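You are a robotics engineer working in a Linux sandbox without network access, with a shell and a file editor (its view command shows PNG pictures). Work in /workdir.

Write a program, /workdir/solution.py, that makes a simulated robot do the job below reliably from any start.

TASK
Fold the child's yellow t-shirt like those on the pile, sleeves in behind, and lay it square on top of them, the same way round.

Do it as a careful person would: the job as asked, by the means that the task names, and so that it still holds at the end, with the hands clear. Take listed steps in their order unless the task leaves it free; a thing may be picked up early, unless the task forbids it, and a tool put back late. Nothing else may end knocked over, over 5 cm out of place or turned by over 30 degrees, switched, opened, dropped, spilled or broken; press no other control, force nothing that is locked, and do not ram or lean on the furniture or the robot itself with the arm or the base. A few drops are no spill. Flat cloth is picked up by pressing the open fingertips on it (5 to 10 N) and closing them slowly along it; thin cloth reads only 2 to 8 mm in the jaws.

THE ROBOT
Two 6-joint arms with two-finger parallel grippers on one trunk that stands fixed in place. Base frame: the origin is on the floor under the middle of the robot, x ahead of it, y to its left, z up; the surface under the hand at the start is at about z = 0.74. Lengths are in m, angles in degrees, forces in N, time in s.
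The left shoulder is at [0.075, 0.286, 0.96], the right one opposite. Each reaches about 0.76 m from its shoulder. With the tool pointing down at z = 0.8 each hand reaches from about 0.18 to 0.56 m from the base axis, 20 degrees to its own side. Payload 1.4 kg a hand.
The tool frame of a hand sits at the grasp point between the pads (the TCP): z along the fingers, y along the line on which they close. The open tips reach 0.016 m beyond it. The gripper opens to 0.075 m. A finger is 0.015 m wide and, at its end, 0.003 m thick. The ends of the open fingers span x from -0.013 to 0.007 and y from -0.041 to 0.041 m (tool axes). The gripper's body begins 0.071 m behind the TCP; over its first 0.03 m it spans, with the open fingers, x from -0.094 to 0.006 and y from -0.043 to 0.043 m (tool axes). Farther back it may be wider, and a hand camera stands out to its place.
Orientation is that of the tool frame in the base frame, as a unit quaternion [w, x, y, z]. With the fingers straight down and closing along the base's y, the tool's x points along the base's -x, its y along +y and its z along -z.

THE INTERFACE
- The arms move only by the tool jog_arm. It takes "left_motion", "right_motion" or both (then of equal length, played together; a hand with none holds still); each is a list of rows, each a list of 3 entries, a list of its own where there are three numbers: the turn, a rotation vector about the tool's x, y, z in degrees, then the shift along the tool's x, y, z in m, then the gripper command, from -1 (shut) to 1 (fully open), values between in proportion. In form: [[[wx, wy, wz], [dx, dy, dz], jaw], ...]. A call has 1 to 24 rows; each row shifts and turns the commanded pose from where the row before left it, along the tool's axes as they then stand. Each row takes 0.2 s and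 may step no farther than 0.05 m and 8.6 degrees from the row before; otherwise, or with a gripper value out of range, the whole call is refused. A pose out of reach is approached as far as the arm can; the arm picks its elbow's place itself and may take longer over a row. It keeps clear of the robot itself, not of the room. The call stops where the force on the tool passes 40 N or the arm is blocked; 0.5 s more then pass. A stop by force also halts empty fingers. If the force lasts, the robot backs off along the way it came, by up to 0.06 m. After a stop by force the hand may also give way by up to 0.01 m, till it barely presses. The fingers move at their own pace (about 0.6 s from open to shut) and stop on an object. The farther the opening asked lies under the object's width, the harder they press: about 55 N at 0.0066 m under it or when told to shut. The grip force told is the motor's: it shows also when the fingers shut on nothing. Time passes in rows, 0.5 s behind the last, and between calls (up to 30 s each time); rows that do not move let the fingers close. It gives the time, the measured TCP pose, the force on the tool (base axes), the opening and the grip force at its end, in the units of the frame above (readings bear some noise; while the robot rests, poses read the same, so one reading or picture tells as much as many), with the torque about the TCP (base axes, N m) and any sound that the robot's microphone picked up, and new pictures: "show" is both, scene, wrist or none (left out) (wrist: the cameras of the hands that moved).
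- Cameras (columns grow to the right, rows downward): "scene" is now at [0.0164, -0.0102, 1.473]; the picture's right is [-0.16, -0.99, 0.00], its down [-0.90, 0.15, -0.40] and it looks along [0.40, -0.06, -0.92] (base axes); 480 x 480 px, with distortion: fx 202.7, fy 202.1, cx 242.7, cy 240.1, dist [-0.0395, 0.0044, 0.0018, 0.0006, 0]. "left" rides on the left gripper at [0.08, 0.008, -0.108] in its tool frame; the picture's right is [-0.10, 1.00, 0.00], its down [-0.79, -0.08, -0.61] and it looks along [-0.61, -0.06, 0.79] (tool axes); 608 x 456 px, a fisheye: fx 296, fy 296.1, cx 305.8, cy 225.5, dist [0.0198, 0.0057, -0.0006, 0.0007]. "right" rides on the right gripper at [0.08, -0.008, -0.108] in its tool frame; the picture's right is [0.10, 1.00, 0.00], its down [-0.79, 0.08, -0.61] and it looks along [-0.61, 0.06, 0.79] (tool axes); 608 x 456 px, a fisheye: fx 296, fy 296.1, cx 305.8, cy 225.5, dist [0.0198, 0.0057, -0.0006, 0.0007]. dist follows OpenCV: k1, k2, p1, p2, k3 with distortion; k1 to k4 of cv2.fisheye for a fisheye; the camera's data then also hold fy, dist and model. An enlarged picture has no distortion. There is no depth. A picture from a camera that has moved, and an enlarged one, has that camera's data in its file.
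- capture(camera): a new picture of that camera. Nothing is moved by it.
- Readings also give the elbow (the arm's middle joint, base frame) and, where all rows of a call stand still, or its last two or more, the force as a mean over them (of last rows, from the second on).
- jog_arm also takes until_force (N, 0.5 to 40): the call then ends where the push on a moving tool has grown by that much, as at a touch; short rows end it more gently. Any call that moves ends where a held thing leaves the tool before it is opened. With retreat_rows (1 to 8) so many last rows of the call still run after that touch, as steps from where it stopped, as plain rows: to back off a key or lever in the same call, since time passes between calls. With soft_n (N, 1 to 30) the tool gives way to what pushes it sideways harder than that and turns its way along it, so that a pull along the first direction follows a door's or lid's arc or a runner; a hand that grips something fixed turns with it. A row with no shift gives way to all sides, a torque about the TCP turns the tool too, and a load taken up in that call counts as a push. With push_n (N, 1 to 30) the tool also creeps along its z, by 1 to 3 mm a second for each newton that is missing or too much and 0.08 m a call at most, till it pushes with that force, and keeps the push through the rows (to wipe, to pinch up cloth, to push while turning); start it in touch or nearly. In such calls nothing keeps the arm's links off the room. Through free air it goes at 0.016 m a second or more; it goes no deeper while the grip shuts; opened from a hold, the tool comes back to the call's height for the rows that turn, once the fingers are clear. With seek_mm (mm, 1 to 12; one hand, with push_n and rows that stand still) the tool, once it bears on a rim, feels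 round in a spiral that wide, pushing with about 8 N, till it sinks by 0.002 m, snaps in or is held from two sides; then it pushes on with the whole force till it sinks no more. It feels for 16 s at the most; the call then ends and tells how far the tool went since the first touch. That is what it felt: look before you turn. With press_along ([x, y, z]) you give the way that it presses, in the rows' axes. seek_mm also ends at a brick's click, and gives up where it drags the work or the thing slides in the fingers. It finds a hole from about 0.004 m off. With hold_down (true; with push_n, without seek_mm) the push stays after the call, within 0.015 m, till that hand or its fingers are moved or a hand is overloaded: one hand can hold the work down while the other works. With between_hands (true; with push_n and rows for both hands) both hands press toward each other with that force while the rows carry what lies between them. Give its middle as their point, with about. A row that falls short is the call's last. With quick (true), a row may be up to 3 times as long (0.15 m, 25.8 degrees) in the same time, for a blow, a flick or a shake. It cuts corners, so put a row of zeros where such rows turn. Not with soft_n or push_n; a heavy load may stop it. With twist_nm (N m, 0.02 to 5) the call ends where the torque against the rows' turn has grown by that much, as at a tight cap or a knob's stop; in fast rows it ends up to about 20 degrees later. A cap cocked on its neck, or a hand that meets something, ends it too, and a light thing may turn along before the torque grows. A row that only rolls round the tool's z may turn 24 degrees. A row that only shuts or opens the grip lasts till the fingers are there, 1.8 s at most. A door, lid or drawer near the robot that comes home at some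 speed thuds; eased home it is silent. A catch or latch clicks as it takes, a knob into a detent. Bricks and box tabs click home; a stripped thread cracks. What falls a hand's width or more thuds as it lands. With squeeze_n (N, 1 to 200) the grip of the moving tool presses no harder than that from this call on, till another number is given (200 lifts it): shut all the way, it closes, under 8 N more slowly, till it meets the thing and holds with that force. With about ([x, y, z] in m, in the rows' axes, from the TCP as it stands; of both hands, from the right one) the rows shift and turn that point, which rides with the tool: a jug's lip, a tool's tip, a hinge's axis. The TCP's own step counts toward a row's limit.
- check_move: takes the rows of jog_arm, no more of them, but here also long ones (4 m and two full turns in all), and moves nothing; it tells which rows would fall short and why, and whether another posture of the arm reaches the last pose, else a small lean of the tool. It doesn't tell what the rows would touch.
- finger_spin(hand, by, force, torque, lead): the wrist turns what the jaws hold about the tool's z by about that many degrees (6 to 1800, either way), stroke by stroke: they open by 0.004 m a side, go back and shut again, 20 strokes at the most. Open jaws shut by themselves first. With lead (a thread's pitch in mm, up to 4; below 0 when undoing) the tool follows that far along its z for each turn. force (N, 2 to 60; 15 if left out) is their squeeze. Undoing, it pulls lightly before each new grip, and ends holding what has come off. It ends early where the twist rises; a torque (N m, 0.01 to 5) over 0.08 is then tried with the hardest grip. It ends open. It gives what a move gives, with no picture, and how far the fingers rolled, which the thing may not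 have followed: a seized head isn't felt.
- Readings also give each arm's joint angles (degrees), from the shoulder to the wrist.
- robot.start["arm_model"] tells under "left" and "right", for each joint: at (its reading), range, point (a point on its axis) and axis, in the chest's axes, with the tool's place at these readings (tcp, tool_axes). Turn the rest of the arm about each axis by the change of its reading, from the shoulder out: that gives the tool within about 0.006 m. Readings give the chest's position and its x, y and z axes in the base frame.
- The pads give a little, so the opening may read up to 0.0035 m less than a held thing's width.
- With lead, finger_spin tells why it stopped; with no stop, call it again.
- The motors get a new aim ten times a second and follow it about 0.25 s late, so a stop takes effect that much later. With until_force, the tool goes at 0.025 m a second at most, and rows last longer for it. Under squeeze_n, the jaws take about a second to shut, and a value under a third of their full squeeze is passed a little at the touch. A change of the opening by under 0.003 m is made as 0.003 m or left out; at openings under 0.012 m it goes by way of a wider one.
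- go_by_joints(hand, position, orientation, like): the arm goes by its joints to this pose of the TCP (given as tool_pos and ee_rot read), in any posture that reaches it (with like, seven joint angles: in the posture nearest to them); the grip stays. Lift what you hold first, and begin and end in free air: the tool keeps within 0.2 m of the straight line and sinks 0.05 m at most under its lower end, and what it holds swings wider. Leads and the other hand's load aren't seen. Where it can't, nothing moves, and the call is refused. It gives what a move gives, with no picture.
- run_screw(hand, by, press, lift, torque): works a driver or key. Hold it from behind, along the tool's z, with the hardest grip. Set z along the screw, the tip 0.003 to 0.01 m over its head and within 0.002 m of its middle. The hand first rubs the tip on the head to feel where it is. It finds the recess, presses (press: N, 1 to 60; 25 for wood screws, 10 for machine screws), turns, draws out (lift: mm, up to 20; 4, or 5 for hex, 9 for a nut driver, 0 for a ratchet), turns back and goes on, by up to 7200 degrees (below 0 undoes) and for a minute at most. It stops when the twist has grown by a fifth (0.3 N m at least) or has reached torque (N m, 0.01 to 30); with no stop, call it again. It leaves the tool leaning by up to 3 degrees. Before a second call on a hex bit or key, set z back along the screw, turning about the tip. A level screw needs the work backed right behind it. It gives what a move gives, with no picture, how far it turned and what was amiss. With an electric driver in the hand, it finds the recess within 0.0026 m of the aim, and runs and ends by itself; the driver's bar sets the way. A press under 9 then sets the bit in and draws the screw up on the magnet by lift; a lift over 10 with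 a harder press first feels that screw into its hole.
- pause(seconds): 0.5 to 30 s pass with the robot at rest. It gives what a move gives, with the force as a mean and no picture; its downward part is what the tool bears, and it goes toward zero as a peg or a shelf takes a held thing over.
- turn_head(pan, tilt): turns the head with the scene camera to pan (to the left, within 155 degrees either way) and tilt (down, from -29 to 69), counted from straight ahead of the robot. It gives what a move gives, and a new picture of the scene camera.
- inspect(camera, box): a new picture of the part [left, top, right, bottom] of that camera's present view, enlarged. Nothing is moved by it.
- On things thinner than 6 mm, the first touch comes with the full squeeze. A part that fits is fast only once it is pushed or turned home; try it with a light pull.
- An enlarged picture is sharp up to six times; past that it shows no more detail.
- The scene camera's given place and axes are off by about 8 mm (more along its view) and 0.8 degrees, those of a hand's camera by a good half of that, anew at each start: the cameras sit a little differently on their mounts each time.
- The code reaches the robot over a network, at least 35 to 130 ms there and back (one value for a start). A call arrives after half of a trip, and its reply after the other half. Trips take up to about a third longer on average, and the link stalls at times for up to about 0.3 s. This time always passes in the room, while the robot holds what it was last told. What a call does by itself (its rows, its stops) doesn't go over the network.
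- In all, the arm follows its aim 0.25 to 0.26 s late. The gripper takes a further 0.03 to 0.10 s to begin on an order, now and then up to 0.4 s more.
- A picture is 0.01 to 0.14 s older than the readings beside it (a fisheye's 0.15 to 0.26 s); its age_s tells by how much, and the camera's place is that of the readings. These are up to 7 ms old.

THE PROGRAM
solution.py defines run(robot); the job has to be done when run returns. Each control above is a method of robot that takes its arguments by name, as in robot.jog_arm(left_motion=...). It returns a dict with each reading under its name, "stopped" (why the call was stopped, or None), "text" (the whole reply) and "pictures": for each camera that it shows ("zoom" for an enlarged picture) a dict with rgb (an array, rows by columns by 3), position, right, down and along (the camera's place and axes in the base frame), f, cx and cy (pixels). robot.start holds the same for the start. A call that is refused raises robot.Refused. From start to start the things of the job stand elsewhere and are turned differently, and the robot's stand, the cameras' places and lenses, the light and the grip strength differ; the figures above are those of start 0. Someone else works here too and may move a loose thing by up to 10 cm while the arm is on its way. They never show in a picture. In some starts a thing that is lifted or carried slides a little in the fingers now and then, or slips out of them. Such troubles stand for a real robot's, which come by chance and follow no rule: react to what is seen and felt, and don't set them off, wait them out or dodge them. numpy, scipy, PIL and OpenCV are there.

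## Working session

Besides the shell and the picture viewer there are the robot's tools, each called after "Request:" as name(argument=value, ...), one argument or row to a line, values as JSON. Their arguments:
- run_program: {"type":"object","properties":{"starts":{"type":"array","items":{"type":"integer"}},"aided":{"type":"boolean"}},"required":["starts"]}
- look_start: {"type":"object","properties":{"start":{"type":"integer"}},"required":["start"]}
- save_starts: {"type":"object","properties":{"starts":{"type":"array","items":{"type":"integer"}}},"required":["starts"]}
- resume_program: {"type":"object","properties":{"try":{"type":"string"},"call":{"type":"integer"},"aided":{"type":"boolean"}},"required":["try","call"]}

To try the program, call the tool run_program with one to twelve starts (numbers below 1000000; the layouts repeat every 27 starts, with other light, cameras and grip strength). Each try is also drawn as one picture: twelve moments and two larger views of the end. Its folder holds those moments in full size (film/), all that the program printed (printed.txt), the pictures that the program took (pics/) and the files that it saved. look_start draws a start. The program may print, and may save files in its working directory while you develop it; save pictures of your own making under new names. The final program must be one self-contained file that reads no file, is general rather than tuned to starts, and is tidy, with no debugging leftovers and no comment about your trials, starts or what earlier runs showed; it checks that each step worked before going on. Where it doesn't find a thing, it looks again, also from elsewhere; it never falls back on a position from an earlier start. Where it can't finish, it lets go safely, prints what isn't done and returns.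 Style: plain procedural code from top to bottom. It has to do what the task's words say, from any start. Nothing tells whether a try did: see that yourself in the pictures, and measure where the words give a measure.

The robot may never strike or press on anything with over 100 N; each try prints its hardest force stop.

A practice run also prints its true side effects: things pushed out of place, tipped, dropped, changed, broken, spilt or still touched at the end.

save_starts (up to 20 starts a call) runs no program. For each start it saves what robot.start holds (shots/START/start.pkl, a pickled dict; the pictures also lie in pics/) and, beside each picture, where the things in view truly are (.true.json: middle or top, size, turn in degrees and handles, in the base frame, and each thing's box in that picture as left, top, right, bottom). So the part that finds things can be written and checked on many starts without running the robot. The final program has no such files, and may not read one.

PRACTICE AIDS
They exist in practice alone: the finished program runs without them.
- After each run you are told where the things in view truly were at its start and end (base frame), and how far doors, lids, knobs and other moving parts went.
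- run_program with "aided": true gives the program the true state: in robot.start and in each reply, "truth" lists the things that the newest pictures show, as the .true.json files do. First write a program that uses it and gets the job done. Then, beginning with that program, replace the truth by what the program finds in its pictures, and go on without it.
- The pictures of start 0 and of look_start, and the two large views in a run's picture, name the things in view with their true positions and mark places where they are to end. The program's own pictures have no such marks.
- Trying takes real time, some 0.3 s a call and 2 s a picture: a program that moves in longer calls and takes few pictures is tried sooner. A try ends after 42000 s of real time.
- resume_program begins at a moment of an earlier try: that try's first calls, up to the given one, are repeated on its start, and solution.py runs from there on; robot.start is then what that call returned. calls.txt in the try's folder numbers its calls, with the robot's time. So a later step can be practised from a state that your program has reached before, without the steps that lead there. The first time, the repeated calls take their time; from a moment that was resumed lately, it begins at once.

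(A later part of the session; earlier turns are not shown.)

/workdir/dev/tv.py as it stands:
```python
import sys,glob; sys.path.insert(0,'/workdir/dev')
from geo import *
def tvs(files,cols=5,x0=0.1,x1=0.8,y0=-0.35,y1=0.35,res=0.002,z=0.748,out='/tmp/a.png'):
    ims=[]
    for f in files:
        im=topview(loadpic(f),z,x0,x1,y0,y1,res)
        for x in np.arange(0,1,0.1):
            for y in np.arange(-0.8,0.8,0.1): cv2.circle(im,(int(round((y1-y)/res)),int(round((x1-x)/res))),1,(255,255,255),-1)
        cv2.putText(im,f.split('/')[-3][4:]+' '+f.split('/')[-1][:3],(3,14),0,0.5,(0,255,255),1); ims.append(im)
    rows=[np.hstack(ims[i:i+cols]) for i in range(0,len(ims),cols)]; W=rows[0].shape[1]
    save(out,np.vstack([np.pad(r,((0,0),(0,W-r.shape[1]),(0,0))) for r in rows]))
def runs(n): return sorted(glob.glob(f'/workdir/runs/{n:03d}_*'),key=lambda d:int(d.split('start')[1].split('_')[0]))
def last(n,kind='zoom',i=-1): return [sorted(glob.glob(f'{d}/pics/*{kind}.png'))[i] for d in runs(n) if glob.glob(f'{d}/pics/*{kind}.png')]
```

View /tmp/a.png

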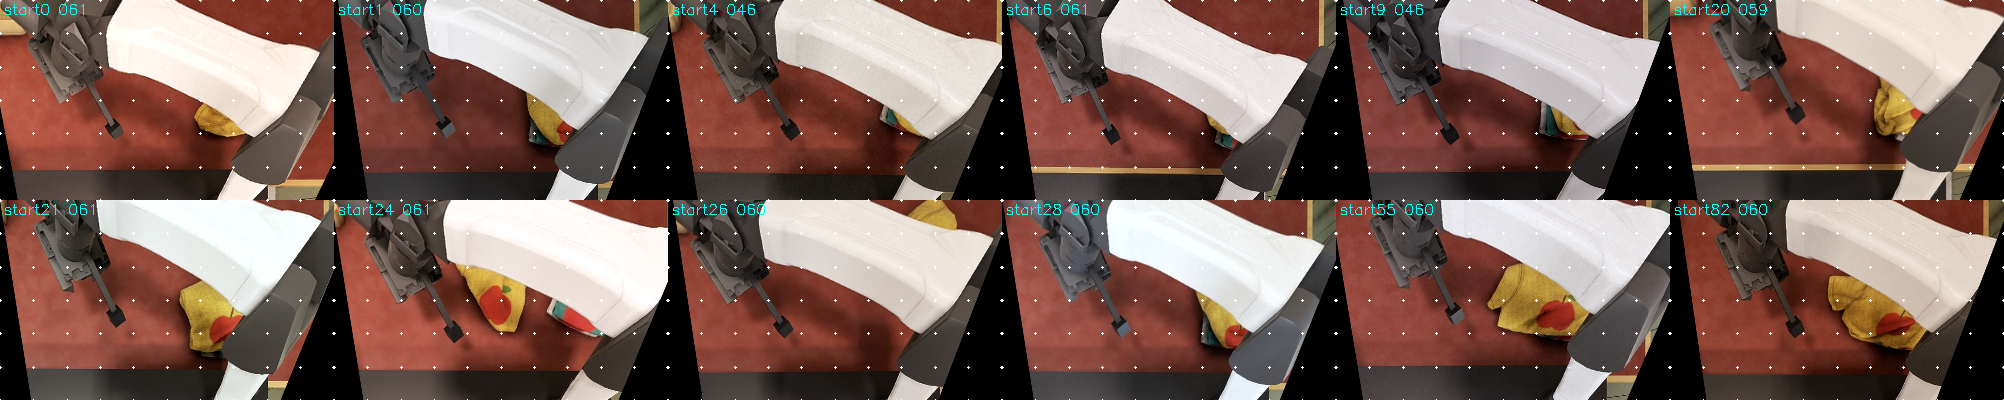

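```bash
cd /workdir && sed -n 1,200p dev/e9.py | cut -c1-240 | tail -42; echo ====; cut -c1-240 dev/e10.py | tail -52
```

```text
    g=np.linalg.norm(np.subtract(S['r']['left_tool_pos'],S['r']['right_tool_pos']))/2+0.003
    def k(p,h,a):
        n=uv(a)[1]; A,B=[*(p+g*n),0.742+h],[*(p-g*n),0.742+h]
        return dict(left=(A,lean('left',A,O(a)[0],a)),right=(B,lean('right',B,O(a)[1],a)))
    d=uv(ang)[0]; e=np.array([xf,yc])
    checked(robot,k(m,0.10,t),k(m+0.02*u,0.2,t),k(e+0.26*d,0.265,ang),*[k(e+d*x,h,ang) for x,h in [(0.22,0.22),(0.15,0.155),(0.08,0.09),(0.02,0.04),(0,0.028)]],step=0.033); log('laid')
    move(robot,*opened(robot,HANDS),k(e-0.025*d,0.04,ang),k(e-0.03*d,0.11,ang))
    aside(robot,False)
def halfframe(P,ang):
    best=None
    for a in np.arange(ang-12,ang+12,0.5):
        u,v=uv(a); U=P@u; s=(U<np.percentile(U,0.5)+0.006).sum()
        if best is None or s>best[0]: best=(s,a)
    a=best[1]; u,v=uv(a); U,V=P@u,P@v; u0=np.percentile(U,0.5)
    return u*u0+v*np.mean(np.percentile(V[U<u0+0.025],[1,99])),a
def sides(robot,off,ni=0.018,fi=0.015,w=0.05,hrev=0.18,back=0.20,ratio=1.15,extra=0.02,vv=0.088,ang=20,tl=12):
    P=yellow_pts(look(robot))+off; o,a=halfframe(P,ang); u,v=uv(a)
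    U=((P-o)@u)[np.abs((P-o)@v-vv)<0.008]; pn=o+u*(U.min()+ni)+v*vv; pf=o+u*(U.max()-fi)+v*vv; note('sides',o,a,pn,pf)
    RN=ori(a+5,14); RF=lean('left',[*pf,0.76],ori(a-5),a-5,18)
    move(robot,dict(left=([*(pf+[0,0.08]),0.86],RF),right=([*(pn-[0,0.08]),0.86],RN)),step=0.048)
    pinch(robot,w=w,z=0.745,left=(pf,RF),right=(pn,RN),show='wrist')
    A=np.array(S['r']['right_tool_pos'])[:2]; B=np.array(S['r']['left_tool_pos'])[:2]; L=np.linalg.norm(B-A)+0.002
    A0=A; A=A+0.04*v+0.02*u
    def k(y,h):
        p=np.array([*(A+y*v),0.742+h]); q=p+[*(L*u),0]; t0=int(min(1,h/0.15)*tl)
        return dict(right=(p,lean('right',p,RN,None,t0)),left=(q,lean('left',q,RF,None,t0)))
    checked(robot,k(-0.08,0.09),k(-0.09,0.19),k(-0.04,0.28),k(-back+ratio*(0.37-hrev),0.37),step=0.035,show='both'); log('up'); truth()
    checked(robot,*[k(-back+ratio*(h-hrev),h) for h in np.linspace(0.37,hrev,4)[1:]],step=0.03,show='both'); log('reverse'); truth()
    checked(robot,*[k(-back+(back-extra)*(hrev-h)/(hrev-0.04),h) for h in np.linspace(hrev,0.04,4)[1:]],k(0,0.035),step=0.03,show='both'); log('laid'); truth()
    move(robot,*opened(robot,HANDS,0.03),k(0.02,0.05),k(0.04,0.11))
    aside(robot,False)
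def run(robot):
    init(robot); n=which(robot)
    robot.turn_head(pan=0,tilt=60); off=scene_off(robot)
    D={1:{},3:dict(w=0.065),8:dict(ni=0.01,fi=0.01),14:dict(ni=0.028,fi=0.028,w=0.06),5:dict(hrev=0.165,back=0.185,w=0.075),12:dict(hrev=0.165,back=0.20,fi=0.022)}
    B={0:{},4:dict(H=0.345),6:dict(H=0.28),9:dict(H=0.33,inside=0.0),21:dict(H=0.30,inside=0.012,wide=0.008),24:dict(H=0.36,wide=0.008)}
    if n in D:
        firsthalf(robot); sides(robot,off,**D[n])
    else:
        strip(robot,s=1,rot=8,yend=0.06,back=0.205); shoulders(robot,off,**B[n])
    r=look(robot); truth(r)
    note('real',time.time()-S['t0'],S['r']['time_s'])
====
    xe=0.229-du-0.01
    checked(robot,*[k(-0.04+(xe+0.03)*s,hrev+(0.05-hrev)*s,int(40-20*s),22-20*s) for s in (0.33,0.67,1)],k(xe,0.036,toe=0),step=speed); log('laid'); truth()
    move(robot,*opened(robot,HANDS,0.03),k(xe,0.04,toe=0,gg=0.025),k(xe,0.12,toe=0,gg=0.04)); aside(robot,False)
def alpha(robot,off,inside=0.016,w=0.06,H=0.325,mode='side',steer=0,fast=0.03):
    c,psi=ptrue(robot); path=route(c,psi,np.array([0.475,-0.165]),0); shove(robot,path,1); aside(robot,False)
    c,psi=ptrue(robot); u,v=uv(psi); e=c-0.1145*u
    m,t,g=grab(robot,off,inside,w); z=0.742; us=uv(t)[0]; hem=m-0.40*us
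    if mode=='side':
        checked(robot,two(m-0.03*us,z+0.12,t,g,35,10),two(hem+0.24*us,z+0.25,t,g,45),two(hem+0.12*us,z+H,t,g,55),step=0.035); log('lifted'); truth()
        q=e-0.03*u; mid=(q+hem+0.12*us)/2
        checked(robot,two(mid,z+H,steer,g,55,hd=steer*0.5),two(q-0.02*v,z+H,psi+steer*0.5,g,55,hd=psi+steer*0.25),step=fast,show='both'); log('across'); truth()
        checked(robot,two(e+0.05*u,z+H+0.02,psi,g,55),two(e+0.12*u,z+H+0.035,psi,g,55),step=0.03)
    else:
        checked(robot,two(m-0.03*us,z+0.12,t,g,35,10),two(hem+0.24*us,z+0.25,t,g,45),two(hem+0.14*us,z+H,t,g,55),step=0.035); log('lifted'); truth()
        q=e+0.12*u-0.01*v; s0=hem+0.14*us
        checked(robot,two(s0+(q-s0)*0.35,z+H+0.01,steer,g,55,hd=steer*0.5),two(s0+(q-s0)*0.7,z+H+0.035,steer,g,55,hd=steer*0.5),two(q,z+H+0.04,psi+steer*0.3,g,55),step=fast,show='both'); log('across'); truth()
    zlay(robot,e,psi,0.784,g,H)
    return path
def beta(robot,off,inside=0.016,w=0.06,H=0.325,lift=0.075,pin=0.008,pw=0.05,vv=0.07):
    c,psi=ptrue(robot); path=route(c,psi,np.array([0.35,-0.03]),0); cg,pg=path[-1]
    m,t,g=grab(robot,off,inside,w); z=0.742; u,v=uv(pg); e=cg+0.135*u
    checked(robot,two(m-0.02*u,z+0.10,t,g,35,10),two(e+0.16*u,z+0.22,pg,g,45),step=0.035)
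    zlay(robot,e,pg,z,g,H); look(robot)
    shove(robot,path,1); aside(robot,False); c,psi=ptrue(robot)
    P=yellow_pts(look(robot),0.755)+off; cc,t,u,v,L,W=rect(P); note('packet',cc,t,L,W)
    U=((P-cc)@u)[np.abs((P-cc)@v)<0.06].min(); m=cc+u*(U+pin)
    def O(a): return (ori(a-90,25),ori(a+90,25))
    RL,RR=O(t)
    RL=lean('left',[*(m+vv*v),0.76],RL,t-90); RR=lean('right',[*(m-vv*v),0.76],RR,t+90)
    move(robot,dict(left=([*(m+0.16*v),0.87],RL),right=([*(m-0.16*v),0.87],RR)),step=0.048)
    pinch(robot,w=pw,z=0.744,hover=0.06,left=(m+vv*v,RL),right=(m-vv*v,RR),show='wrist')
    g=np.linalg.norm(np.subtract(S['r']['left_tool_pos'],S['r']['right_tool_pos']))/2+0.002
    def k(p,h,a):
        n=uv(a)[1]; A,B=[*(p+g*n),0.742+h],[*(p-g*n),0.742+h]
        return dict(left=(A,lean('left',A,O(a)[0],a)),right=(B,lean('right',B,O(a)[1],a)))
    d=uv(psi)[0]; e=c-0.105*d
    checked(robot,k(m,lift*0.8,t),k(e+0.2*d,lift+0.01,psi),k(e+0.1*d,lift+0.01,psi),step=0.022,show='both'); log('half')
    checked(robot,k(e+0.04*d,(lift+0.07)/2+0.005,psi),k(e,0.07,psi),step=0.022,show='both'); log('laid')
    move(robot,*opened(robot,HANDS),k(e-0.015*d,0.085,psi),k(e-0.015*d,0.15,psi)); aside(robot,False)
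    return path
def run(robot):
    init(robot); n=which(robot)
    robot.turn_head(pan=0,tilt=60); off=scene_off(robot)
    A={0:{},4:dict(steer=-40),9:dict(H=0.355,fast=0.045),24:dict(mode='diag'),5:dict(mode='diag',steer=-45),14:dict(mode='diag',steer=-25,H=0.35)}
    B={1:{},8:dict(inside=0.022,w=0.07),21:dict(lift=0.10),6:dict(H=0.345,pin=0.015,pw=0.06),3:dict(inside=0.012,w=0.05,pin=0.0),12:dict(lift=0.13,inside=0.02)}
    strip(robot,s=1,rot=5,yend=0.14 if n in A else 0.07)
    path=alpha(robot,off,**A[n]) if n in A else beta(robot,off,**B[n])
    r=look(robot); truth(r); c,psi=ptrue(robot)
    dc,dp=c-path[-1][0],psi-path[-1][1]; N=len(path)
    back=[(p+dc*(1-i/N),a+dp*(1-i/N)) for i,(p,a) in enumerate(path[::-1])]
    shove(robot,back,-1); move(robot,dict(right=([0.3,-0.25,1.0],ori(20,20))),step=0.048); aside(robot,False); ptrue(robot)
    note('real',time.time()-S['t0'],S['r']['time_s'])
```

```bash
cd /workdir && python3 -c "
import sys; sys.path.insert(0,'dev')
from tv import *
tvs(last(12)+last(15)+last(16)+last(19),12,0.15,0.7,-0.4,0.3,0.0043,0.76)
"
```

```text
(no output)
```

View /tmp/a.png

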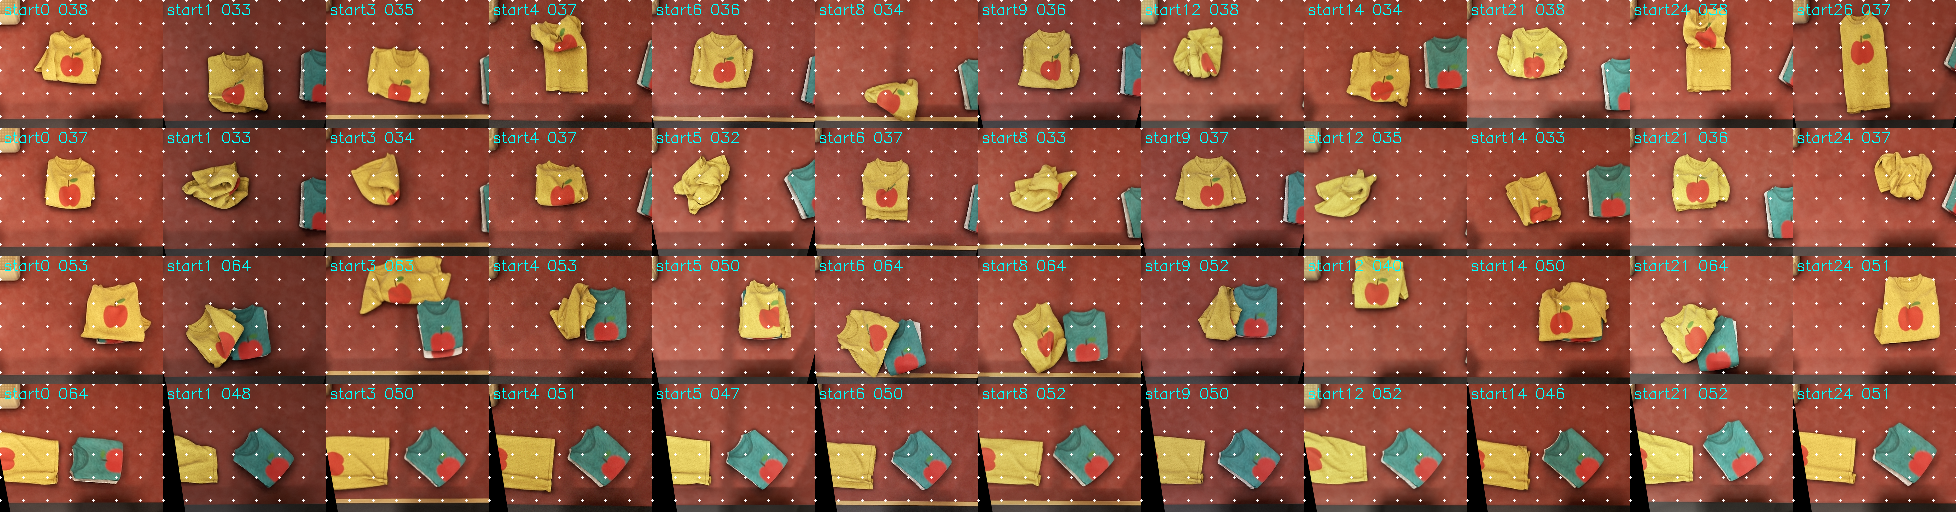

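```bash
cd /workdir && awk '/#4[0-9] |#5[0-9] |#6[0-3] /{p=1} /#64 /{p=0} p' runs/025_start5/log.txt | grep -v stand_aside | cut -c1-150 | head -75
```

```text
#40 inspect look<search<bring_pile t=None real=1756
   > find_pile {'middle': [0.399, -0.148], 'heading': 50.194, 'length': 0.231, 'width': 0.192}
#41 jog_arm carry_pile<bring_pile t=85.0 real=1766
     l p=[ 0.523 -0.008  0.892] e=[18. -2. 14.] F=[-3.4, 0.6, 0.1] w=0.0
     r p=[ 0.273 -0.273  0.885] e=[-10.   9.   4.] F=[1.4, 0.2, 0.0] w=0.0
#42 jog_arm carry_pile<bring_pile t=87.0 real=1771
     l p=[ 0.478 -0.03   0.772] e=[-9. -1.  1.] F=[-4.0, 2.1, -0.1] w=0.0
     r p=[ 0.311 -0.257  0.777] e=[8. 2. 4.] F=[0.3, 0.2, 0.4] w=0.0
#43 jog_arm carry_pile<bring_pile t=87.8 real=1774
     l p=[ 0.476 -0.045  0.768] e=[2. 0. 4.] F=[-2.0, 6.4, 6.6] w=0.0
     r p=[ 0.314 -0.242  0.766] e=[-1.  1.  0.] F=[-0.8, 0.3, 1.9] w=0.0
#44 jog_arm carry_pile<bring_pile t=89.8 real=1784
     l p=[0.336 0.028 0.758] e=[-18.  -5.  -8.] F=[0.8, 2.8, 0.0] w=0.0
     r p=[ 0.368 -0.216  0.764] e=[14.  6. -3.] F=[-1.6, -1.0, 1.0] w=0.0
#45 jog_arm carry_pile<bring_pile t=91.2 real=1789
     l p=[0.366 0.067 0.88 ] e=[12. -6. -0.] F=[0.1, -0.2, -1.1] w=0.0
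     r p=[ 0.355 -0.267  0.878] e=[ 2. -5. -2.] F=[-0.3, 0.7, -0.1] w=0.0
     l p=[0.153 0.604 1.007] e=[3. 4. 7.] F=[-1.5, -1.8, -0.8] w=0.0
     r p=[ 0.154 -0.6    1.003] e=[4. 0. 3.] F=[-0.6, 2.2, -1.3] w=0.0
   > carry_pile ('goal', array([ 0.357, -0.094]), 90)
#47 inspect look<search<bring_pile t=None real=1801
   > find_pile {'middle': [0.39, -0.1], 'heading': 82.875, 'length': 0.233, 'width': 0.191}
#48 jog_arm carry_pile<bring_pile t=99.1 real=1810
     l p=[0.411 0.083 0.887] e=[1. 6. 7.] F=[-2.5, -0.1, -0.4] w=0.0
     r p=[ 0.362 -0.276  0.885] e=[-3. -1.  5.] F=[0.5, -0.1, 0.5] w=0.0
#49 jog_arm carry_pile<bring_pile t=100.9 real=1815
     l p=[0.407 0.041 0.775] e=[ 2. -6.  2.] F=[-2.5, -0.8, 1.0] w=0.0
     r p=[ 0.37  -0.242  0.773] e=[ 1.  3. -1.] F=[-0.1, 0.4, 1.4] w=0.0
#50 jog_arm carry_pile<bring_pile t=101.6 real=1817
     l p=[0.402 0.024 0.768] e=[-2. -3.  1.] F=[-2.0, 2.2, 1.0] w=0.0
     r p=[ 0.373 -0.223  0.768] e=[2. 2. 2.] F=[0.2, 0.4, -0.2] w=0.0
#51 jog_arm carry_pile<bring_pile t=102.6 real=1821
     l p=[0.358 0.03  0.761] e=[-3. -3. -5.] F=[1.4, 0.8, -0.4] w=0.0
     r p=[ 0.346 -0.216  0.764] e=[-0.  5. -2.] F=[1.5, -0.6, -0.8] w=0.0
#52 jog_arm carry_pile<bring_pile t=104.0 real=1826
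     l p=[0.373 0.072 0.881] e=[ 9. -0.  1.] F=[-0.1, 0.0, -0.5] w=0.0
     r p=[ 0.35  -0.259  0.876] e=[ 6.  2. -4.] F=[-0.2, 1.1, -0.6] w=0.0
     l p=[0.15  0.6   1.012] e=[-0.  0. 12.] F=[-1.3, -2.7, -1.3] w=0.0
     r p=[ 0.15  -0.605  1.012] e=[-0. -5. 12.] F=[-1.4, 1.7, 0.0] w=0.0
   > carry_pile ('goal', array([ 0.357, -0.094]), 87)
#54 inspect look<search<bring_pile t=None real=1838
   > find_pile {'middle': [0.389, -0.102], 'heading': 82.875, 'length': 0.232, 'width': 0.191}
#55 jog_arm carry_pile<bring_pile t=111.9 real=1846
     l p=[0.414 0.079 0.882] e=[5. 5. 2.] F=[-2.1, 0.8, 1.1] w=0.0
     r p=[ 0.362 -0.282  0.881] e=[-2. -5.  0.] F=[-1.1, -0.3, 1.1] w=0.0
#56 jog_arm carry_pile<bring_pile t=113.7 real=1850
     l p=[0.405 0.04  0.775] e=[ 0. -4.  2.] F=[-2.4, 0.0, 0.8] w=0.0
     r p=[ 0.372 -0.24   0.775] e=[4. 8. 2.] F=[0.5, 1.4, -0.5] w=0.0
#57 jog_arm carry_pile<bring_pile t=114.6 real=1853
     l p=[0.402 0.021 0.768] e=[-1. -3.  2.] F=[-3.0, 2.6, 2.6] w=0.0
     r p=[ 0.373 -0.225  0.767] e=[3. 3. 1.] F=[-0.4, 0.2, 0.4] w=0.0
#58 jog_arm carry_pile<bring_pile t=115.6 real=1857
     l p=[0.358 0.031 0.761] e=[-4. -2. -5.] F=[2.2, -0.6, 0.0] w=0.0
     r p=[ 0.345 -0.217  0.764] e=[-1.  4. -2.] F=[0.9, -0.6, -0.9] w=0.0
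#59 jog_arm carry_pile<bring_pile t=116.9 real=1861
     l p=[0.372 0.067 0.88 ] e=[ 8. -5. -0.] F=[0.1, -0.1, -0.1] w=0.0
     r p=[ 0.353 -0.26   0.876] e=[ 9.  2. -5.] F=[0.9, 1.4, -0.5] w=0.0
     l p=[0.15  0.603 1.009] e=[0. 3. 9.] F=[-0.3, -2.1, -0.4] w=0.0
     r p=[ 0.15  -0.604  1.012] e=[-0. -4. 12.] F=[-0.8, 2.0, -1.5] w=0.0
   > carry_pile ('goal', array([ 0.357, -0.094]), 87)
#61 inspect look<search<bring_pile t=None real=1873
   > find_pile {'middle': [0.389, -0.103], 'heading': 82.875, 'length': 0.233, 'width': 0.192}
#62 jog_arm carry_pile<bring_pile t=124.6 real=1881
     l p=[0.414 0.079 0.886] e=[5. 5. 5.] F=[-2.4, 0.2, -0.4] w=0.0
     r p=[ 0.359 -0.28   0.882] e=[-5. -2.  2.] F=[0.1, 1.0, 0.9] w=0.0
#63 jog_arm carry_pile<bring_pile t=126.4 real=1886
     l p=[0.406 0.04  0.779] e=[ 1. -4.  5.] F=[-1.6, 0.5, 0.6] w=0.0
     r p=[ 0.372 -0.245  0.775] e=[4. 3. 2.] F=[-0.3, -0.5, 1.2] w=0.0
```

```bash
cd /workdir && ls runs/025_start14 runs/025_start14/film; tail -5 runs/025_start14/printed.txt | cut -c1-600; grep -n "find_\(loaded_\)\?pile" runs/025_start14/log.txt | cut -c1-140; python3 -c "
import json
t=json.load(open('shots/14/pics/000_scene.true.json'))
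print(json.dumps(t)[:1800])"
```

```text
runs/025_start14:
calls.txt
film
film.png
log.txt
pics
printed.txt
solution.py

runs/025_start14/film:
00_0s.png
01_11s.png
02_31s.png
03_42s.png
04_63s.png
05_76s.png
06_93s.png
07_104s.png
08_130s.png
09_148s.png
10_181s.png
11_195s.png
54:   > find_pile {'middle': [0.425, -0.311], 'heading': 2.49, 'length': 0.227, 'width': 0.194}
70:   > find_pile {'middle': [0.424, -0.269], 'heading': 3.576, 'length': 0.226, 'width': 0.193}
94:   > find_pile {'middle': [0.405, -0.157], 'heading': 45.0, 'length': 0.23, 'width': 0.194}
115:   > find_pile {'middle': [0.358, -0.127], 'heading': 84.806, 'length': 0.232, 'width': 0.192}
158:   > find_loaded_pile {'middle': [0.362, -0.146], 'heading': 90.0, 'length': 0.273, 'width': 0.245}
179:   > find_loaded_pile {'middle': [0.402, -0.178], 'heading': 45.0, 'length': 0.264, 'width': 0.249}
200:   > find_loaded_pile {'middle': [0.433, -0.261], 'heading': -1.469, 'length': 0.259, 'width': 0.24}
216:   > find_loaded_pile {'middle': [0.431, -0.307], 'heading': -5.194, 'length': 0.263, 'width': 0.239}
{"time_s": 0.0, "things": [{"name": "yellow t-shirt", "centre": [0.443, 0.071, 0.742], "corners": [[0.207, -0.089, 0.742], [0.55, -0.185, 0.743], [0.564, 0.32, 0.743], [0.217, 0.244, 0.742]], "top_z": 0.75, "own_corners": [[0.217, 0.244, 0.742], [0.207, -0.089, 0.742], [0.55, -0.185, 0.743], [0.564, 0.32, 0.743]], "lies_open": 1.0, "neck": [0.646, 0.065, 0.742], "box": [179, 196, 319, 318]}, {"name": "folded teal t-shirt", "centre": [0.434, -0.3, 0.771], "size": [0.189, 0.229, 0.021], "yaw": -87.0, "tilt": 0, "foot_top_z": [0.761, 0.782], "box": [325, 227, 387, 288]}, {"name": "folded white t-shirt", "centre": [0.445, -0.294, 0.75], "size": [0.189, 0.229, 0.021], "yaw": -90.0, "tilt": 0, "foot_top_z": [0.738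, 0.762], "box": [322, 231, 379, 289]}]}
```

View /workdir/runs/025_start14/film.png

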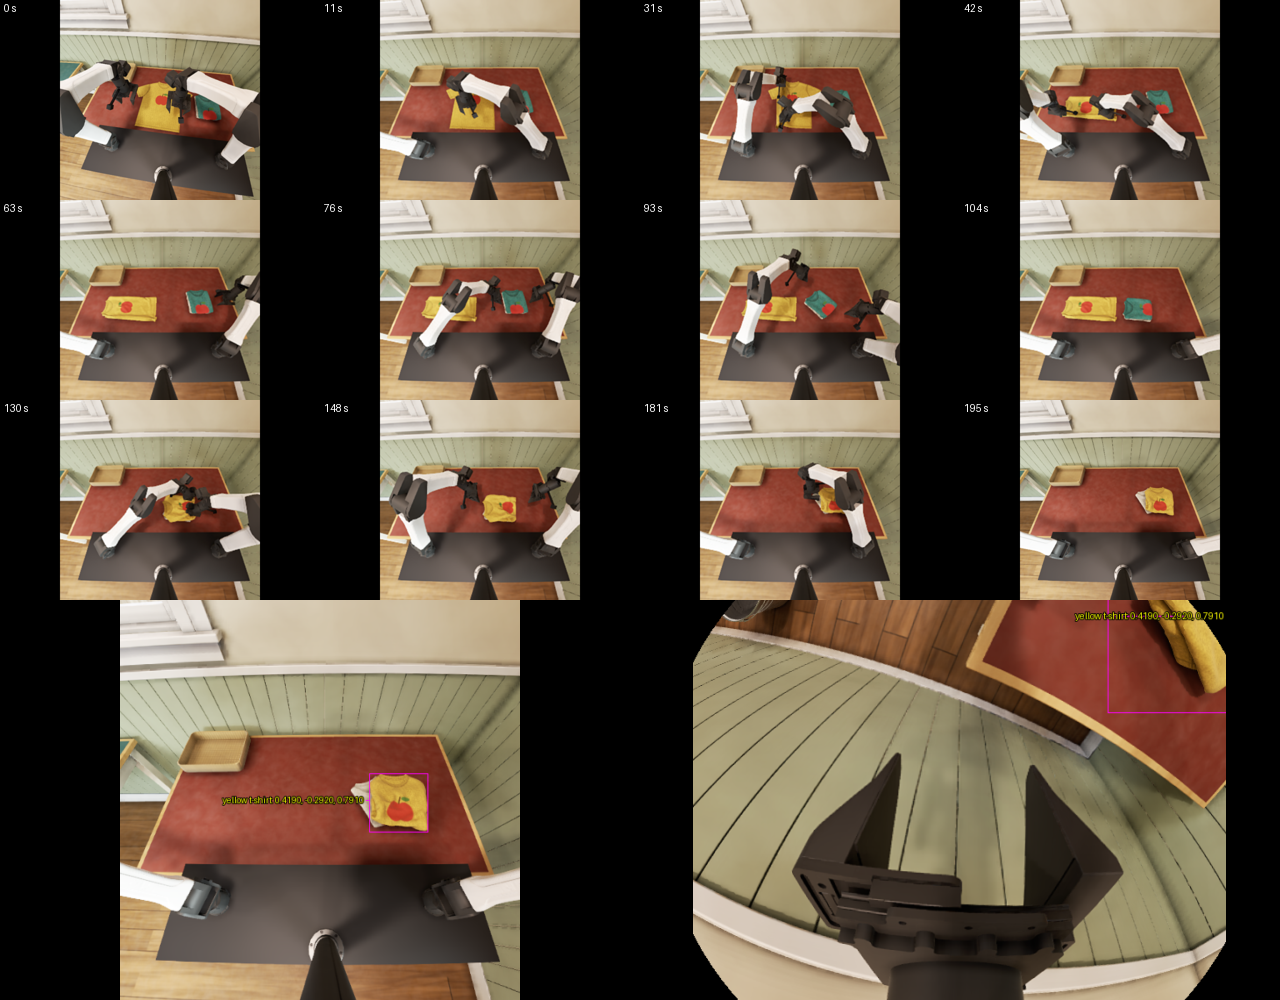

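```bash
cd /workdir && ls runs/010_start1/pics/*zoom.png; python3 -c "
import sys; sys.path.insert(0,'dev')
from tv import *
fs=[]
for d in runs(10):
    z=sorted(glob.glob(d+'/pics/*zoom.png'))
    if len(z)>=7: fs+= [z[2],z[4]]
tvs(fs,10,0.15,0.75,-0.35,0.25,0.003,0.75)
"
```

```text
runs/010_start1/pics/003_zoom.png
runs/010_start1/pics/004_zoom.png
runs/010_start1/pics/022_zoom.png
runs/010_start1/pics/036_zoom.png
runs/010_start1/pics/037_zoom.png
runs/010_start1/pics/048_zoom.png
runs/010_start1/pics/060_zoom.png
```

View /tmp/a.png

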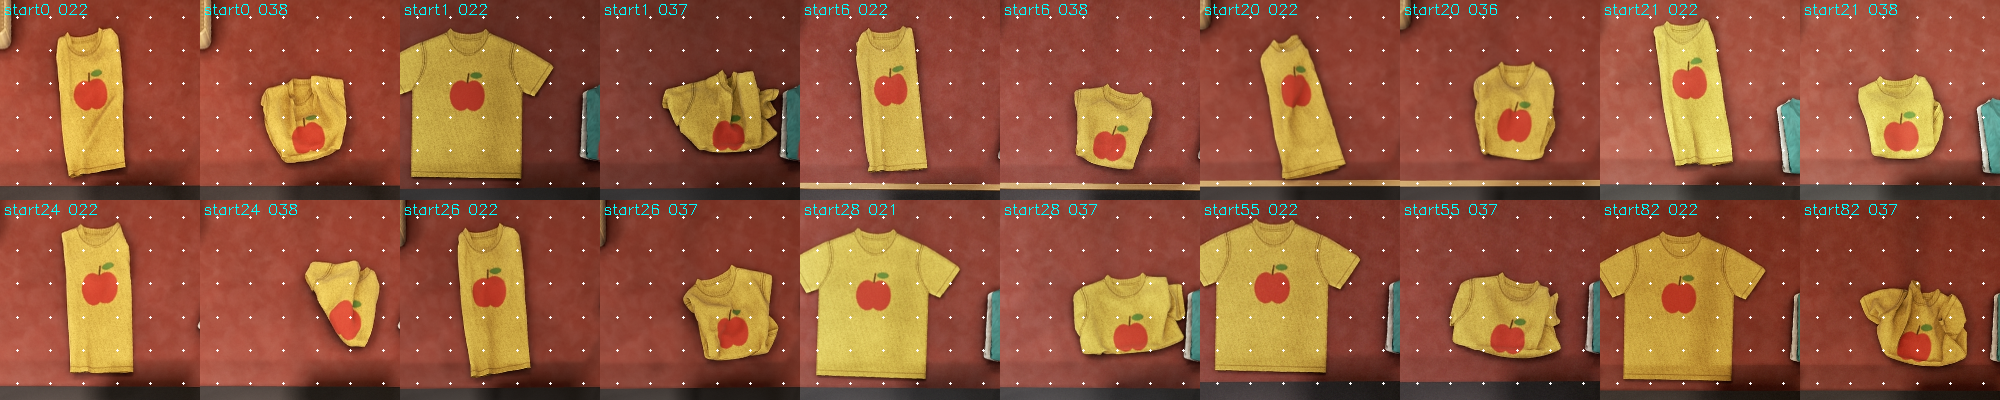

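```bash
cd /workdir && for s in 11 18 10 23; do echo "=== $s"; python3 - <<EOF
import re
L=open('runs/025_start$s/log.txt').read().split('\n')
out=[];keep=False;n=0
for l in L:
    if l.startswith('#'):
        keep='carry_pile' in l and 'stand_aside' not in l
    if 'find_pile' in l: out.append(l); n+=1
    elif keep: out.append(l)
    if n>=3+($s==10): break
print('\n'.join(o[:120] for o in out[:44]))
EOF
done
```

```text
=== 11
   > find_pile {'middle': [0.402, -0.594], 'heading': 20.556, 'length': 0.233, 'width': 0.191}
   > find_pile {'middle': [0.413, -0.264], 'heading': 0.0, 'length': 0.231, 'width': 0.193}
#36 jog_arm carry_pile<bring_pile t=80.4 real=2122
     l p=[ 0.407 -0.102  0.879] e=[-3.  5. -1.] F=[-3.0, 1.7, -0.7] w=0.0
     r p=[ 0.406 -0.423  0.876] e=[-4. -1. -4.] F=[-2.1, 1.6, -0.4] w=0.0
#37 jog_arm carry_pile<bring_pile t=82.2 real=2127
     l p=[ 0.409 -0.146  0.779] e=[-1. -9.  5.] F=[-2.1, 0.9, 0.6] w=0.0
     r p=[ 0.404 -0.384  0.777] e=[-6.  8.  3.] F=[1.1, -0.4, -0.9] w=0.0
#38 jog_arm carry_pile<bring_pile t=85.0 real=2137
     l p=[ 0.328 -0.104  0.766] e=[-1. -6. -1.] F=[0.9, -0.7, 2.6] w=0.0
     r p=[ 0.486 -0.222  0.767] e=[ 11. -13.   0.] F=[6.3, -5.4, 5.3] w=0.0
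#39 jog_arm carry_pile<bring_pile t=86.6 real=2141
     l p=[ 0.286 -0.072  0.88 ] e=[ 2. -6.  0.] F=[0.3, -0.5, -0.8] w=0.0
     r p=[ 0.515 -0.237  0.878] e=[-1.  5. -1.] F=[3.2, -1.0, 0.7] w=0.0
   > find_pile {'middle': [0.425, -0.142], 'heading': 35.538, 'length': 0.231, 'width': 0.193}
=== 18
   > find_pile {'middle': [0.53, -0.546], 'heading': -18.435, 'length': 0.23, 'width': 0.198}
   > find_pile {'middle': [0.558, -0.261], 'heading': -14.036, 'length': 0.229, 'width': 0.201}
#34 jog_arm carry_pile<bring_pile t=75.7 real=2028
     l p=[ 0.517 -0.083  0.879] e=[-3.  3.  2.] F=[-2.6, 1.9, 0.2] w=0.0
     r p=[ 0.442 -0.4    0.88 ] e=[-6. -1. -1.] F=[-2.8, 1.6, -0.4] w=0.0
#35 jog_arm carry_pile<bring_pile t=77.4 real=2032
     l p=[ 0.513 -0.121  0.774] e=[-0. -5.  4.] F=[-1.2, 0.4, 1.1] w=0.0
     r p=[ 0.451 -0.366  0.777] e=[-5.  5.  3.] F=[0.1, 1.0, 0.8] w=0.0
#36 jog_arm carry_pile<bring_pile t=78.2 real=2036
     l p=[ 0.508 -0.135  0.765] e=[0. 0. 2.] F=[-3.1, 1.3, 1.0] w=0.0
     r p=[ 0.458 -0.351  0.77 ] e=[-2. -0.  3.] F=[-1.6, -2.7, 4.9] w=0.0
#37 jog_arm carry_pile<bring_pile t=80.0 real=2043
     l p=[ 0.386 -0.11   0.762] e=[ 10. -14.  -5.] F=[5.5, 0.9, 3.7] w=0.0
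     r p=[ 0.326 -0.294  0.761] e=[ 4. 17. -5.] F=[0.6, -1.0, -1.2] w=0.0
#38 jog_arm carry_pile<bring_pile t=81.3 real=2046
     l p=[ 0.386 -0.062  0.877] e=[ 0. -5. -4.] F=[0.1, -0.5, -1.3] w=0.0
     r p=[ 0.322 -0.352  0.878] e=[ 9. -2. -2.] F=[0.6, 1.2, -0.8] w=0.0
   > find_pile {'middle': [0.553, -0.258], 'heading': -13.134, 'length': 0.229, 'width': 0.2}
=== 10
   > find_pile {'middle': [0.536, -0.319], 'heading': -22.62, 'length': 0.217, 'width': 0.192}
   > find_pile {'middle': [0.56, -0.256], 'heading': -5.194, 'length': 0.218, 'width': 0.189}
#33 jog_arm carry_pile<bring_pile t=70.0 real=2049
     l p=[ 0.493 -0.088  0.88 ] e=[-5.  4.  1.] F=[-2.4, 0.8, 0.0] w=0.0
     r p=[ 0.464 -0.4    0.879] e=[-9.  7. -1.] F=[-2.8, 2.0, -0.3] w=0.0
#34 jog_arm carry_pile<bring_pile t=71.8 real=2054
     l p=[ 0.495 -0.129  0.775] e=[-0. -7.  3.] F=[-0.6, -0.3, 0.5] w=0.0
     r p=[ 0.47  -0.368  0.777] e=[-6.  9.  3.] F=[0.6, -0.4, 0.6] w=0.0
#35 jog_arm carry_pile<bring_pile t=74.2 real=2061
     l p=[ 0.358 -0.116  0.758] e=[ 3.  2. -9.] F=[2.6, -0.6, -0.3] w=0.0
     r p=[ 0.34  -0.297  0.766] e=[ 1.  4. -1.] F=[0.7, -0.9, -0.7] w=0.0
#36 jog_arm carry_pile<bring_pile t=75.5 real=2065
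     l p=[ 0.365 -0.068  0.88 ] e=[ 5. -5. -0.] F=[-0.3, 0.3, -1.3] w=0.0
     r p=[ 0.342 -0.358  0.876] e=[ 8. -1. -4.] F=[0.3, -0.1, -1.2] w=0.0
   > find_pile {'middle': [0.553, -0.253], 'heading': -12.529, 'length': 0.218, 'width': 0.191}
#39 jog_arm carry_pile<bring_pile t=84.7 real=2085
     l p=[ 0.517 -0.077  0.886] e=[6. 5. 8.] F=[-3.5, 1.4, -0.4] w=0.0
     r p=[ 0.445 -0.393  0.878] e=[-3. -1. -2.] F=[-2.8, 2.1, 0.2] w=0.0
#40 jog_arm carry_pile<bring_pile t=86.7 real=2091
     l p=[ 0.509 -0.117  0.776] e=[ 3. -6.  5.] F=[-1.1, 0.3, 0.8] w=0.0
     r p=[ 0.454 -0.357  0.777] e=[-1.  6.  3.] F=[-0.4, 0.1, 0.9] w=0.0
#41 jog_arm carry_pile<bring_pile t=89.0 real=2099
     l p=[ 0.367 -0.104  0.76 ] e=[-2.  3. -8.] F=[1.6, -2.0, -0.6] w=0.0
     r p=[ 0.325 -0.283  0.767] e=[-4.  4. -0.] F=[0.9, -0.6, -0.8] w=0.0
#42 jog_arm carry_pile<bring_pile t=90.4 real=2102
     l p=[ 0.388 -0.059  0.88 ] e=[ 7. -6. -1.] F=[0.0, -0.5, -0.5] w=0.0
     r p=[ 0.325 -0.342  0.877] e=[ 8. -1. -3.] F=[0.5, 0.9, -0.2] w=0.0
   > find_pile {'middle': [0.536, -0.247], 'heading': -16.504, 'length': 0.22, 'width': 0.191}
=== 23
   > find_pile {'middle': [0.35, -0.257], 'heading': 9.866, 'length': 0.225, 'width': 0.189}
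#25 jog_arm carry_pile<bring_pile t=53.1 real=1626
     l p=[ 0.307 -0.097  0.883] e=[-13.   6.   3.] F=[0.6, -0.1, 0.9] w=0.0
     r p=[ 0.389 -0.414  0.88 ] e=[15. -3. -1.] F=[-2.8, 1.9, -0.3] w=0.0
#26 jog_arm carry_pile<bring_pile t=54.9 real=1631
     l p=[ 0.33  -0.144  0.776] e=[  5. -11.   3.] F=[-1.5, 0.8, 1.2] w=0.0
     r p=[ 0.346 -0.368  0.784] e=[-22.  14.  11.] F=[1.0, -1.3, -0.7] w=0.0
#27 jog_arm carry_pile<bring_pile t=55.7 real=1635
     l p=[ 0.332 -0.158  0.77 ] e=[ 3. -5.  4.] F=[-0.9, 2.5, 1.0] w=0.0
     r p=[ 0.352 -0.357  0.778] e=[-13.   5.  12.] F=[-1.8, -4.0, 6.7] w=0.0
#28 jog_arm carry_pile<bring_pile t=58.2 real=1648 STOP=stopped in row 10 (right hand): the force on the tool passed its
     l p=[ 0.32  -0.115  0.76 ] e=[  3. -25.  -6.] F=[-1.0, 1.2, 1.4] w=0.0
     r p=[ 0.469 -0.251  0.781] e=[-18. -32.  16.] F=[2.5, -0.2, 2.8] w=0.0
#29 jog_arm carry_pile<bring_pile t=60.5 real=1660
     l p=[ 0.285 -0.074  0.883] e=[-0. -7.  2.] F=[1.1, -0.4, -0.9] w=0.0
     r p=[ 0.527 -0.241  0.874] e=[12.  1. -6.] F=[2.0, -1.0, -0.5] w=0.0
   > find_pile {'middle': [0.48, -0.137], 'heading': 34.992, 'length': 0.224, 'width': 0.187}
#34 jog_arm carry_pile<bring_pile t=72.5 real=1693
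     l p=[ 0.347 -0.035  0.876] e=[ 9. 10. -5.] F=[0.5, -0.2, -0.1] w=0.0
     r p=[ 0.517 -0.289  0.893] e=[ 5. 15. 15.] F=[-1.7, 0.8, -1.0] w=0.0
#35 jog_arm carry_pile<bring_pile t=74.3 real=1698
     l p=[ 0.365 -0.078  0.775] e=[ 9. -8.  2.] F=[-1.4, 1.6, 1.7] w=0.0
     r p=[ 0.496 -0.269  0.769] e=[-2.  9. -3.] F=[0.6, 0.7, -0.6] w=0.0
#36 jog_arm carry_pile<bring_pile t=75.3 real=1701
     l p=[ 0.37  -0.089  0.77 ] e=[ 3. -3.  3.] F=[-1.6, 1.5, 0.4] w=0.0
     r p=[ 0.523 -0.261  0.756] e=[ 35.   1. -10.] F=[-14.6, -0.5, 5.7] w=0.0
#37 jog_arm carry_pile<bring_pile t=76.2 real=1704
     l p=[ 0.358 -0.083  0.763] e=[ 51. -36.  -3.] F=[1.6, -1.2, -1.5] w=0.0
     r p=[ 0.51  -0.256  0.751] e=[ 81. -35. -15.] F=[0.2, 0.3, -2.7] w=0.0
     TEXT right hand out of reach, approached as far as the arm can: row 1 (row 1: joint 4 at its end (1 is at the shoul
#38 jog_arm carry_pile<bring_pile t=77.0 real=1708
     l p=[ 0.346 -0.073  0.762] e=[ 39. -27.  -4.] F=[0.9, -0.4, -1.2] w=0.0
     r p=[ 0.491 -0.25   0.756] e=[ 62. -30. -10.] F=[0.4, 0.6, -1.7] w=0.0
     TEXT right hand out of reach, approached as far as the arm can: row 1 (row 1: joint 4 at its end (1 is at the shoul
#39 jog_arm carry_pile<bring_pile t=78.3 real=1714
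     l p=[ 0.31  -0.054  0.767] e=[ 2. -7.  0.] F=[1.7, -0.5, -1.5] w=0.0
     r p=[ 0.402 -0.211  0.789] e=[-28.   9.  23.] F=[1.4, 0.6, -2.2] w=0.0
#40 jog_arm carry_pile<bring_pile t=79.7 real=1739
     l p=[ 0.293 -0.024  0.846] e=[  9. -11. -35.] F=[0.2, -0.1, -0.6] w=0.0
     r p=[ 0.469 -0.25   0.806] e=[ 19.   5. -73.] F=[0.6, -0.1, -2.4] w=0.0
     TEXT right hand out of reach, approached as far as the arm can: row 4 (row 4: joint 4 at its end (1 is at the shoul
#41 jog_arm carry_pile<bring_pile t=80.5 real=1742
     l p=[ 0.288 -0.016  0.861] e=[  3.  -2. -20.] F=[0.4, 0.2, -0.9] w=0.0
     r p=[ 0.465 -0.252  0.815] e=[ 14.   3. -64.] F=[2.1, 0.5, -2.1] w=0.0
```

```bash
cd /workdir && cut -c1-250 dev/e11.py | sed -n 28,110p; for s in 1 3 4 5 6 8; do grep -h "PILE\|pile" runs/019_start$s/log.txt | cut -c1-130 | head -6; echo; done
```

```text
    def kk(y,h,m=0): return k(P0+n*y,th,h,m)
    x=max(a[0],0.25)
    checked(robot,k(a-0.05*v,t,0.09,0,33),k(np.array([x,a[1]*0.5-0.06]),t+5,0.2,0,33),k(np.array([0.26,-0.08]),20,0.31,0,33),k(np.array([0.27,-0.10]),45,0.36,0,30),k(np.array([0.30,-0.04]),70,0.37,0,25),kk(-back+ratio*(0.37-hrev),0.37,more*0.5),step=
    checked(robot,*[kk(-back+ratio*(h-hrev),h,more) for h in np.linspace(0.37,hrev,4)[1:]],step=0.033); log('reverse')
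    hs=np.linspace(hrev,0.035,4)[1:]
    checked(robot,*[kk(-back+(back-extra)*(hrev-h)/(hrev-0.035),h,more*(h-0.035)/(hrev-0.035)) for h in hs],kk(0,0.028),step=0.03); log('laid')
    move(robot,{h:(None,None,jaw(0.03)) for h in HANDS},*still(HANDS,1),kk(0.02,0.045),kk(0.025,0.12)); log('released')
    move(robot,{F:([0.25,0.5,0.97],ori(75)),N:([0.3,-0.15,0.95],ori(30))},step=0.048)
    aside(robot)
def tips(c,ax,half,z):
    """both shut hands, their points at half from c along the axis ax (0: the left hand is at +y)"""
    k={}; v=uv(ax)[1]
    for h,s in zip(HANDS,(1,-1)):
        p=np.array([*(c+s*half*v),z]); R0=ori(ax,32,ax-90*s)
        R=lean(h,p-R0@[0,0,0.016],R0,ax); k[h]=(p-R@[-0.003,0,0.016],R,-1)
    return k
def pinch(robot,w=0.05,z=0.743,push=8,nclose=3,show=None,hover=0.04,vertical=False,**g):
    def at(h,dz):
        xy,R=g[h]; t=R@np.array([-0.003,0,0.016])
        return ([xy[0]-t[0],xy[1]-t[1],z+tipz(R,w)+dz],R,jaw(w))
    checked(robot,{h:at(h,hover) for h in g},step=0.048)
    move(robot,{h:at(h,0.004) for h in g}); log('above')
    sync()
    js=[jaw(w)]*4+list(np.linspace(jaw(w),-1,nclose+1)[1:])
    kw={'show':show} if show else {}
    d=sum(-g[h][1][2] for h in g)
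    if vertical: kw['press_along']=(d/np.linalg.norm(d)).tolist()
    r=play(robot,{h:[(*S[h],j) for j in js] for h in g},push_n=push,**kw); log('pinched')
    for h in g: S[h+'j']=-1
def onward(robot,*keys,step=0.025,**kw):
    for h in keys[0]:
        p,R=pose(S['r'],h); S[h]=(np.array([*S[h][0][:2],p[2]]),S[h][1])
    return play(robot,curve(keys,step),**kw)
def shove(robot,path,side,z=0.767):
    def k(c,psi,back,z):
        p=c-side*uv(psi)[1]*(0.0945+0.011+back); P=[*p,z]
        return dict(right=(P,lean('right',P,ori(psi-90*side,-8)),1))
    c,psi=path[0]
    move(robot,dict(right=([0.35,-0.45,0.93],ori(-50*side,10))),step=0.048)
    checked(robot,k(c,psi,0.045,0.85),k(c,psi,0.045,z+0.02),k(c,psi,0.025,z+0.012),step=0.045); log('beside')
    move(robot,k(c,psi,0.01,z+0.003),k(c,psi,0,z+0.002)); log('touch')
    for i in range(0,len(path)-1,8):
        part=path[i:i+9]; move(robot,*[k(c,psi,0,z) for c,psi in part[2:-1:2]+part[-1:]],step=0.025); log('pushed')
    note('planned',path[-1]); c,psi=S['end']=path[-1]
    move(robot,k(c,psi,0.025,0.775),k(c,psi,0.03,0.88))
def carry(robot,c,psi,c1,psi1,between=False,bite=0.01,z=0.753):
    q=90 if psi+psi1>100 else 0; half=(0.1145 if q else 0.0945)+0.003; a,b=psi-q,psi1-q
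    checked(robot,tips(c,a,half+0.05,0.87),step=0.048)
    checked(robot,tips(c,a,half+0.035,0.80),tips(c,a,half+0.03,z+0.015),tips(c,a,half+0.015,z+0.008),step=0.04); log('beside')
    n=int(max(abs(b-a)/10,np.linalg.norm(c1-c)/0.035))+1
    if between: bite=0.002
    keys=[tips(c+(c1-c)*s,a+(b-a)*s,half-bite,z) for s in np.arange(0,n+1)/n]
    t=check(robot,*keys)['text']
    if 'short' in t: note('CHECK',t[:400])
    move(robot,keys[0]); log('clamped')
    if between: onward(robot,*keys[1:],push_n=6,between_hands=True); log('carried')
    else:
        for i in range(1,n+1,3): onward(robot,*keys[i:i+3]); log('carried')
    note('planned',c1,psi1)
    move(robot,tips(c1,b,half+0.018,z+0.006),tips(c1,b,half+0.03,0.87)); S['end']=(c1,psi1)
def truth(r=None):
    for n,t in things(r or S['r']).items():
        if 'shirt' in n: note('   TRUTH',n,{k:v for k,v in t.items() if k in('centre','own_corners','neck','yaw','top_z')})
def clow(robot,off,prof,gap=0.04,inside=0.008,w=0.05,between=False,top=0.222,hend=0.068):
    P=yellow_pts(look(robot))+off
    if type(robot).__name__ in('Fake','Rec'): P=np.array([S['hem']+a*uv(85)[0]+b*uv(85)[1] for a in np.arange(0,0.452,0.004) for b in np.arange(-0.094,0.095,0.004)])
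    cs,t,u,v,L,W=rect(P,85); note('strip',cs,t,L,W)
    goal=cs-u*(L/2+gap+0.1145)
    c,psi=ptrue(robot)
    if c[1]<-0.28:
        path=route(c,psi,np.array([0.42,-0.23]),10); shove(robot,path,1); aside(robot); c,psi=ptrue(robot)
    if psi<45:
        carry(robot,c,psi,np.array([0.385,min(goal[1],-0.15)]),55,between); aside(robot); c,psi=ptrue(robot)
    carry(robot,c,psi,goal,t,between); aside(robot); c,psi=ptrue(robot)
    if abs((c-goal)@v)>0.008 or abs(psi-t)>4:
        carry(robot,c,psi,goal,t,between); aside(robot); c,psi=ptrue(robot)
    look(robot)
    m=cs+u*(L/2-top); a,b=edges(P,m,u,v); A,B=m+(a-inside)*v,m+(b+inside)*v; m=(A+B)/2
    RR=lean('right',[*A,0.76],ori(t),t,28); RL=lean('left',[*B,0.76],ori(t-180),t-180,28)
    move(robot,dict(left=([0.4,0.42,0.95],ori(-20,10)),right=([0.33,-0.1,0.93],ori(40,15))),dict(left=([*(B+0.04*u),0.86],RL),right=([*(A-0.04*u),0.86],RR)),step=0.048)
    pinch(robot,w=w,z=0.745,left=(B,RL),right=(A,RR),show='wrist',vertical=True)
    g=np.linalg.norm(np.subtract(S['r']['left_tool_pos'],S['r']['right_tool_pos'])[:2])/2+0.004
    e=c-0.10*uv(psi)[0]; D=np.linalg.norm(e-m)
PILE [0.369, -0.398, 0.771] -3.0 [0.379, -0.398, 0.75] -6.0
PILE [0.383, -0.237, 0.771] 3.0 [0.396, -0.236, 0.75] 4.0

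PILE [0.354, -0.462, 0.771] 3.0 [0.365, -0.457, 0.75] 0.0
PILE [0.373, -0.24, 0.771] 4.0 [0.384, -0.238, 0.75] 3.0

PILE [0.422, -0.437, 0.771] -15.0 [0.432, -0.436, 0.75] -18.0
PILE [0.405, -0.237, 0.771] 14.0 [0.417, -0.23, 0.75] 14.0

PILE [0.441, -0.393, 0.771] 25.0 [0.448, -0.387, 0.75] 22.0
PILE [0.403, -0.248, 0.771] 10.0 [0.416, -0.24, 0.75] 10.0

PILE [0.361, -0.462, 0.771] -11.0 [0.371, -0.463, 0.75] -14.0
PILE [0.384, -0.24, 0.771] 8.0 [0.396, -0.234, 0.75] 7.0

PILE [0.35, -0.418, 0.771] 11.0 [0.361, -0.406, 0.75] 8.0
PILE [0.381, -0.234, 0.771] -6.0 [0.389, -0.24, 0.75] -7.0
```

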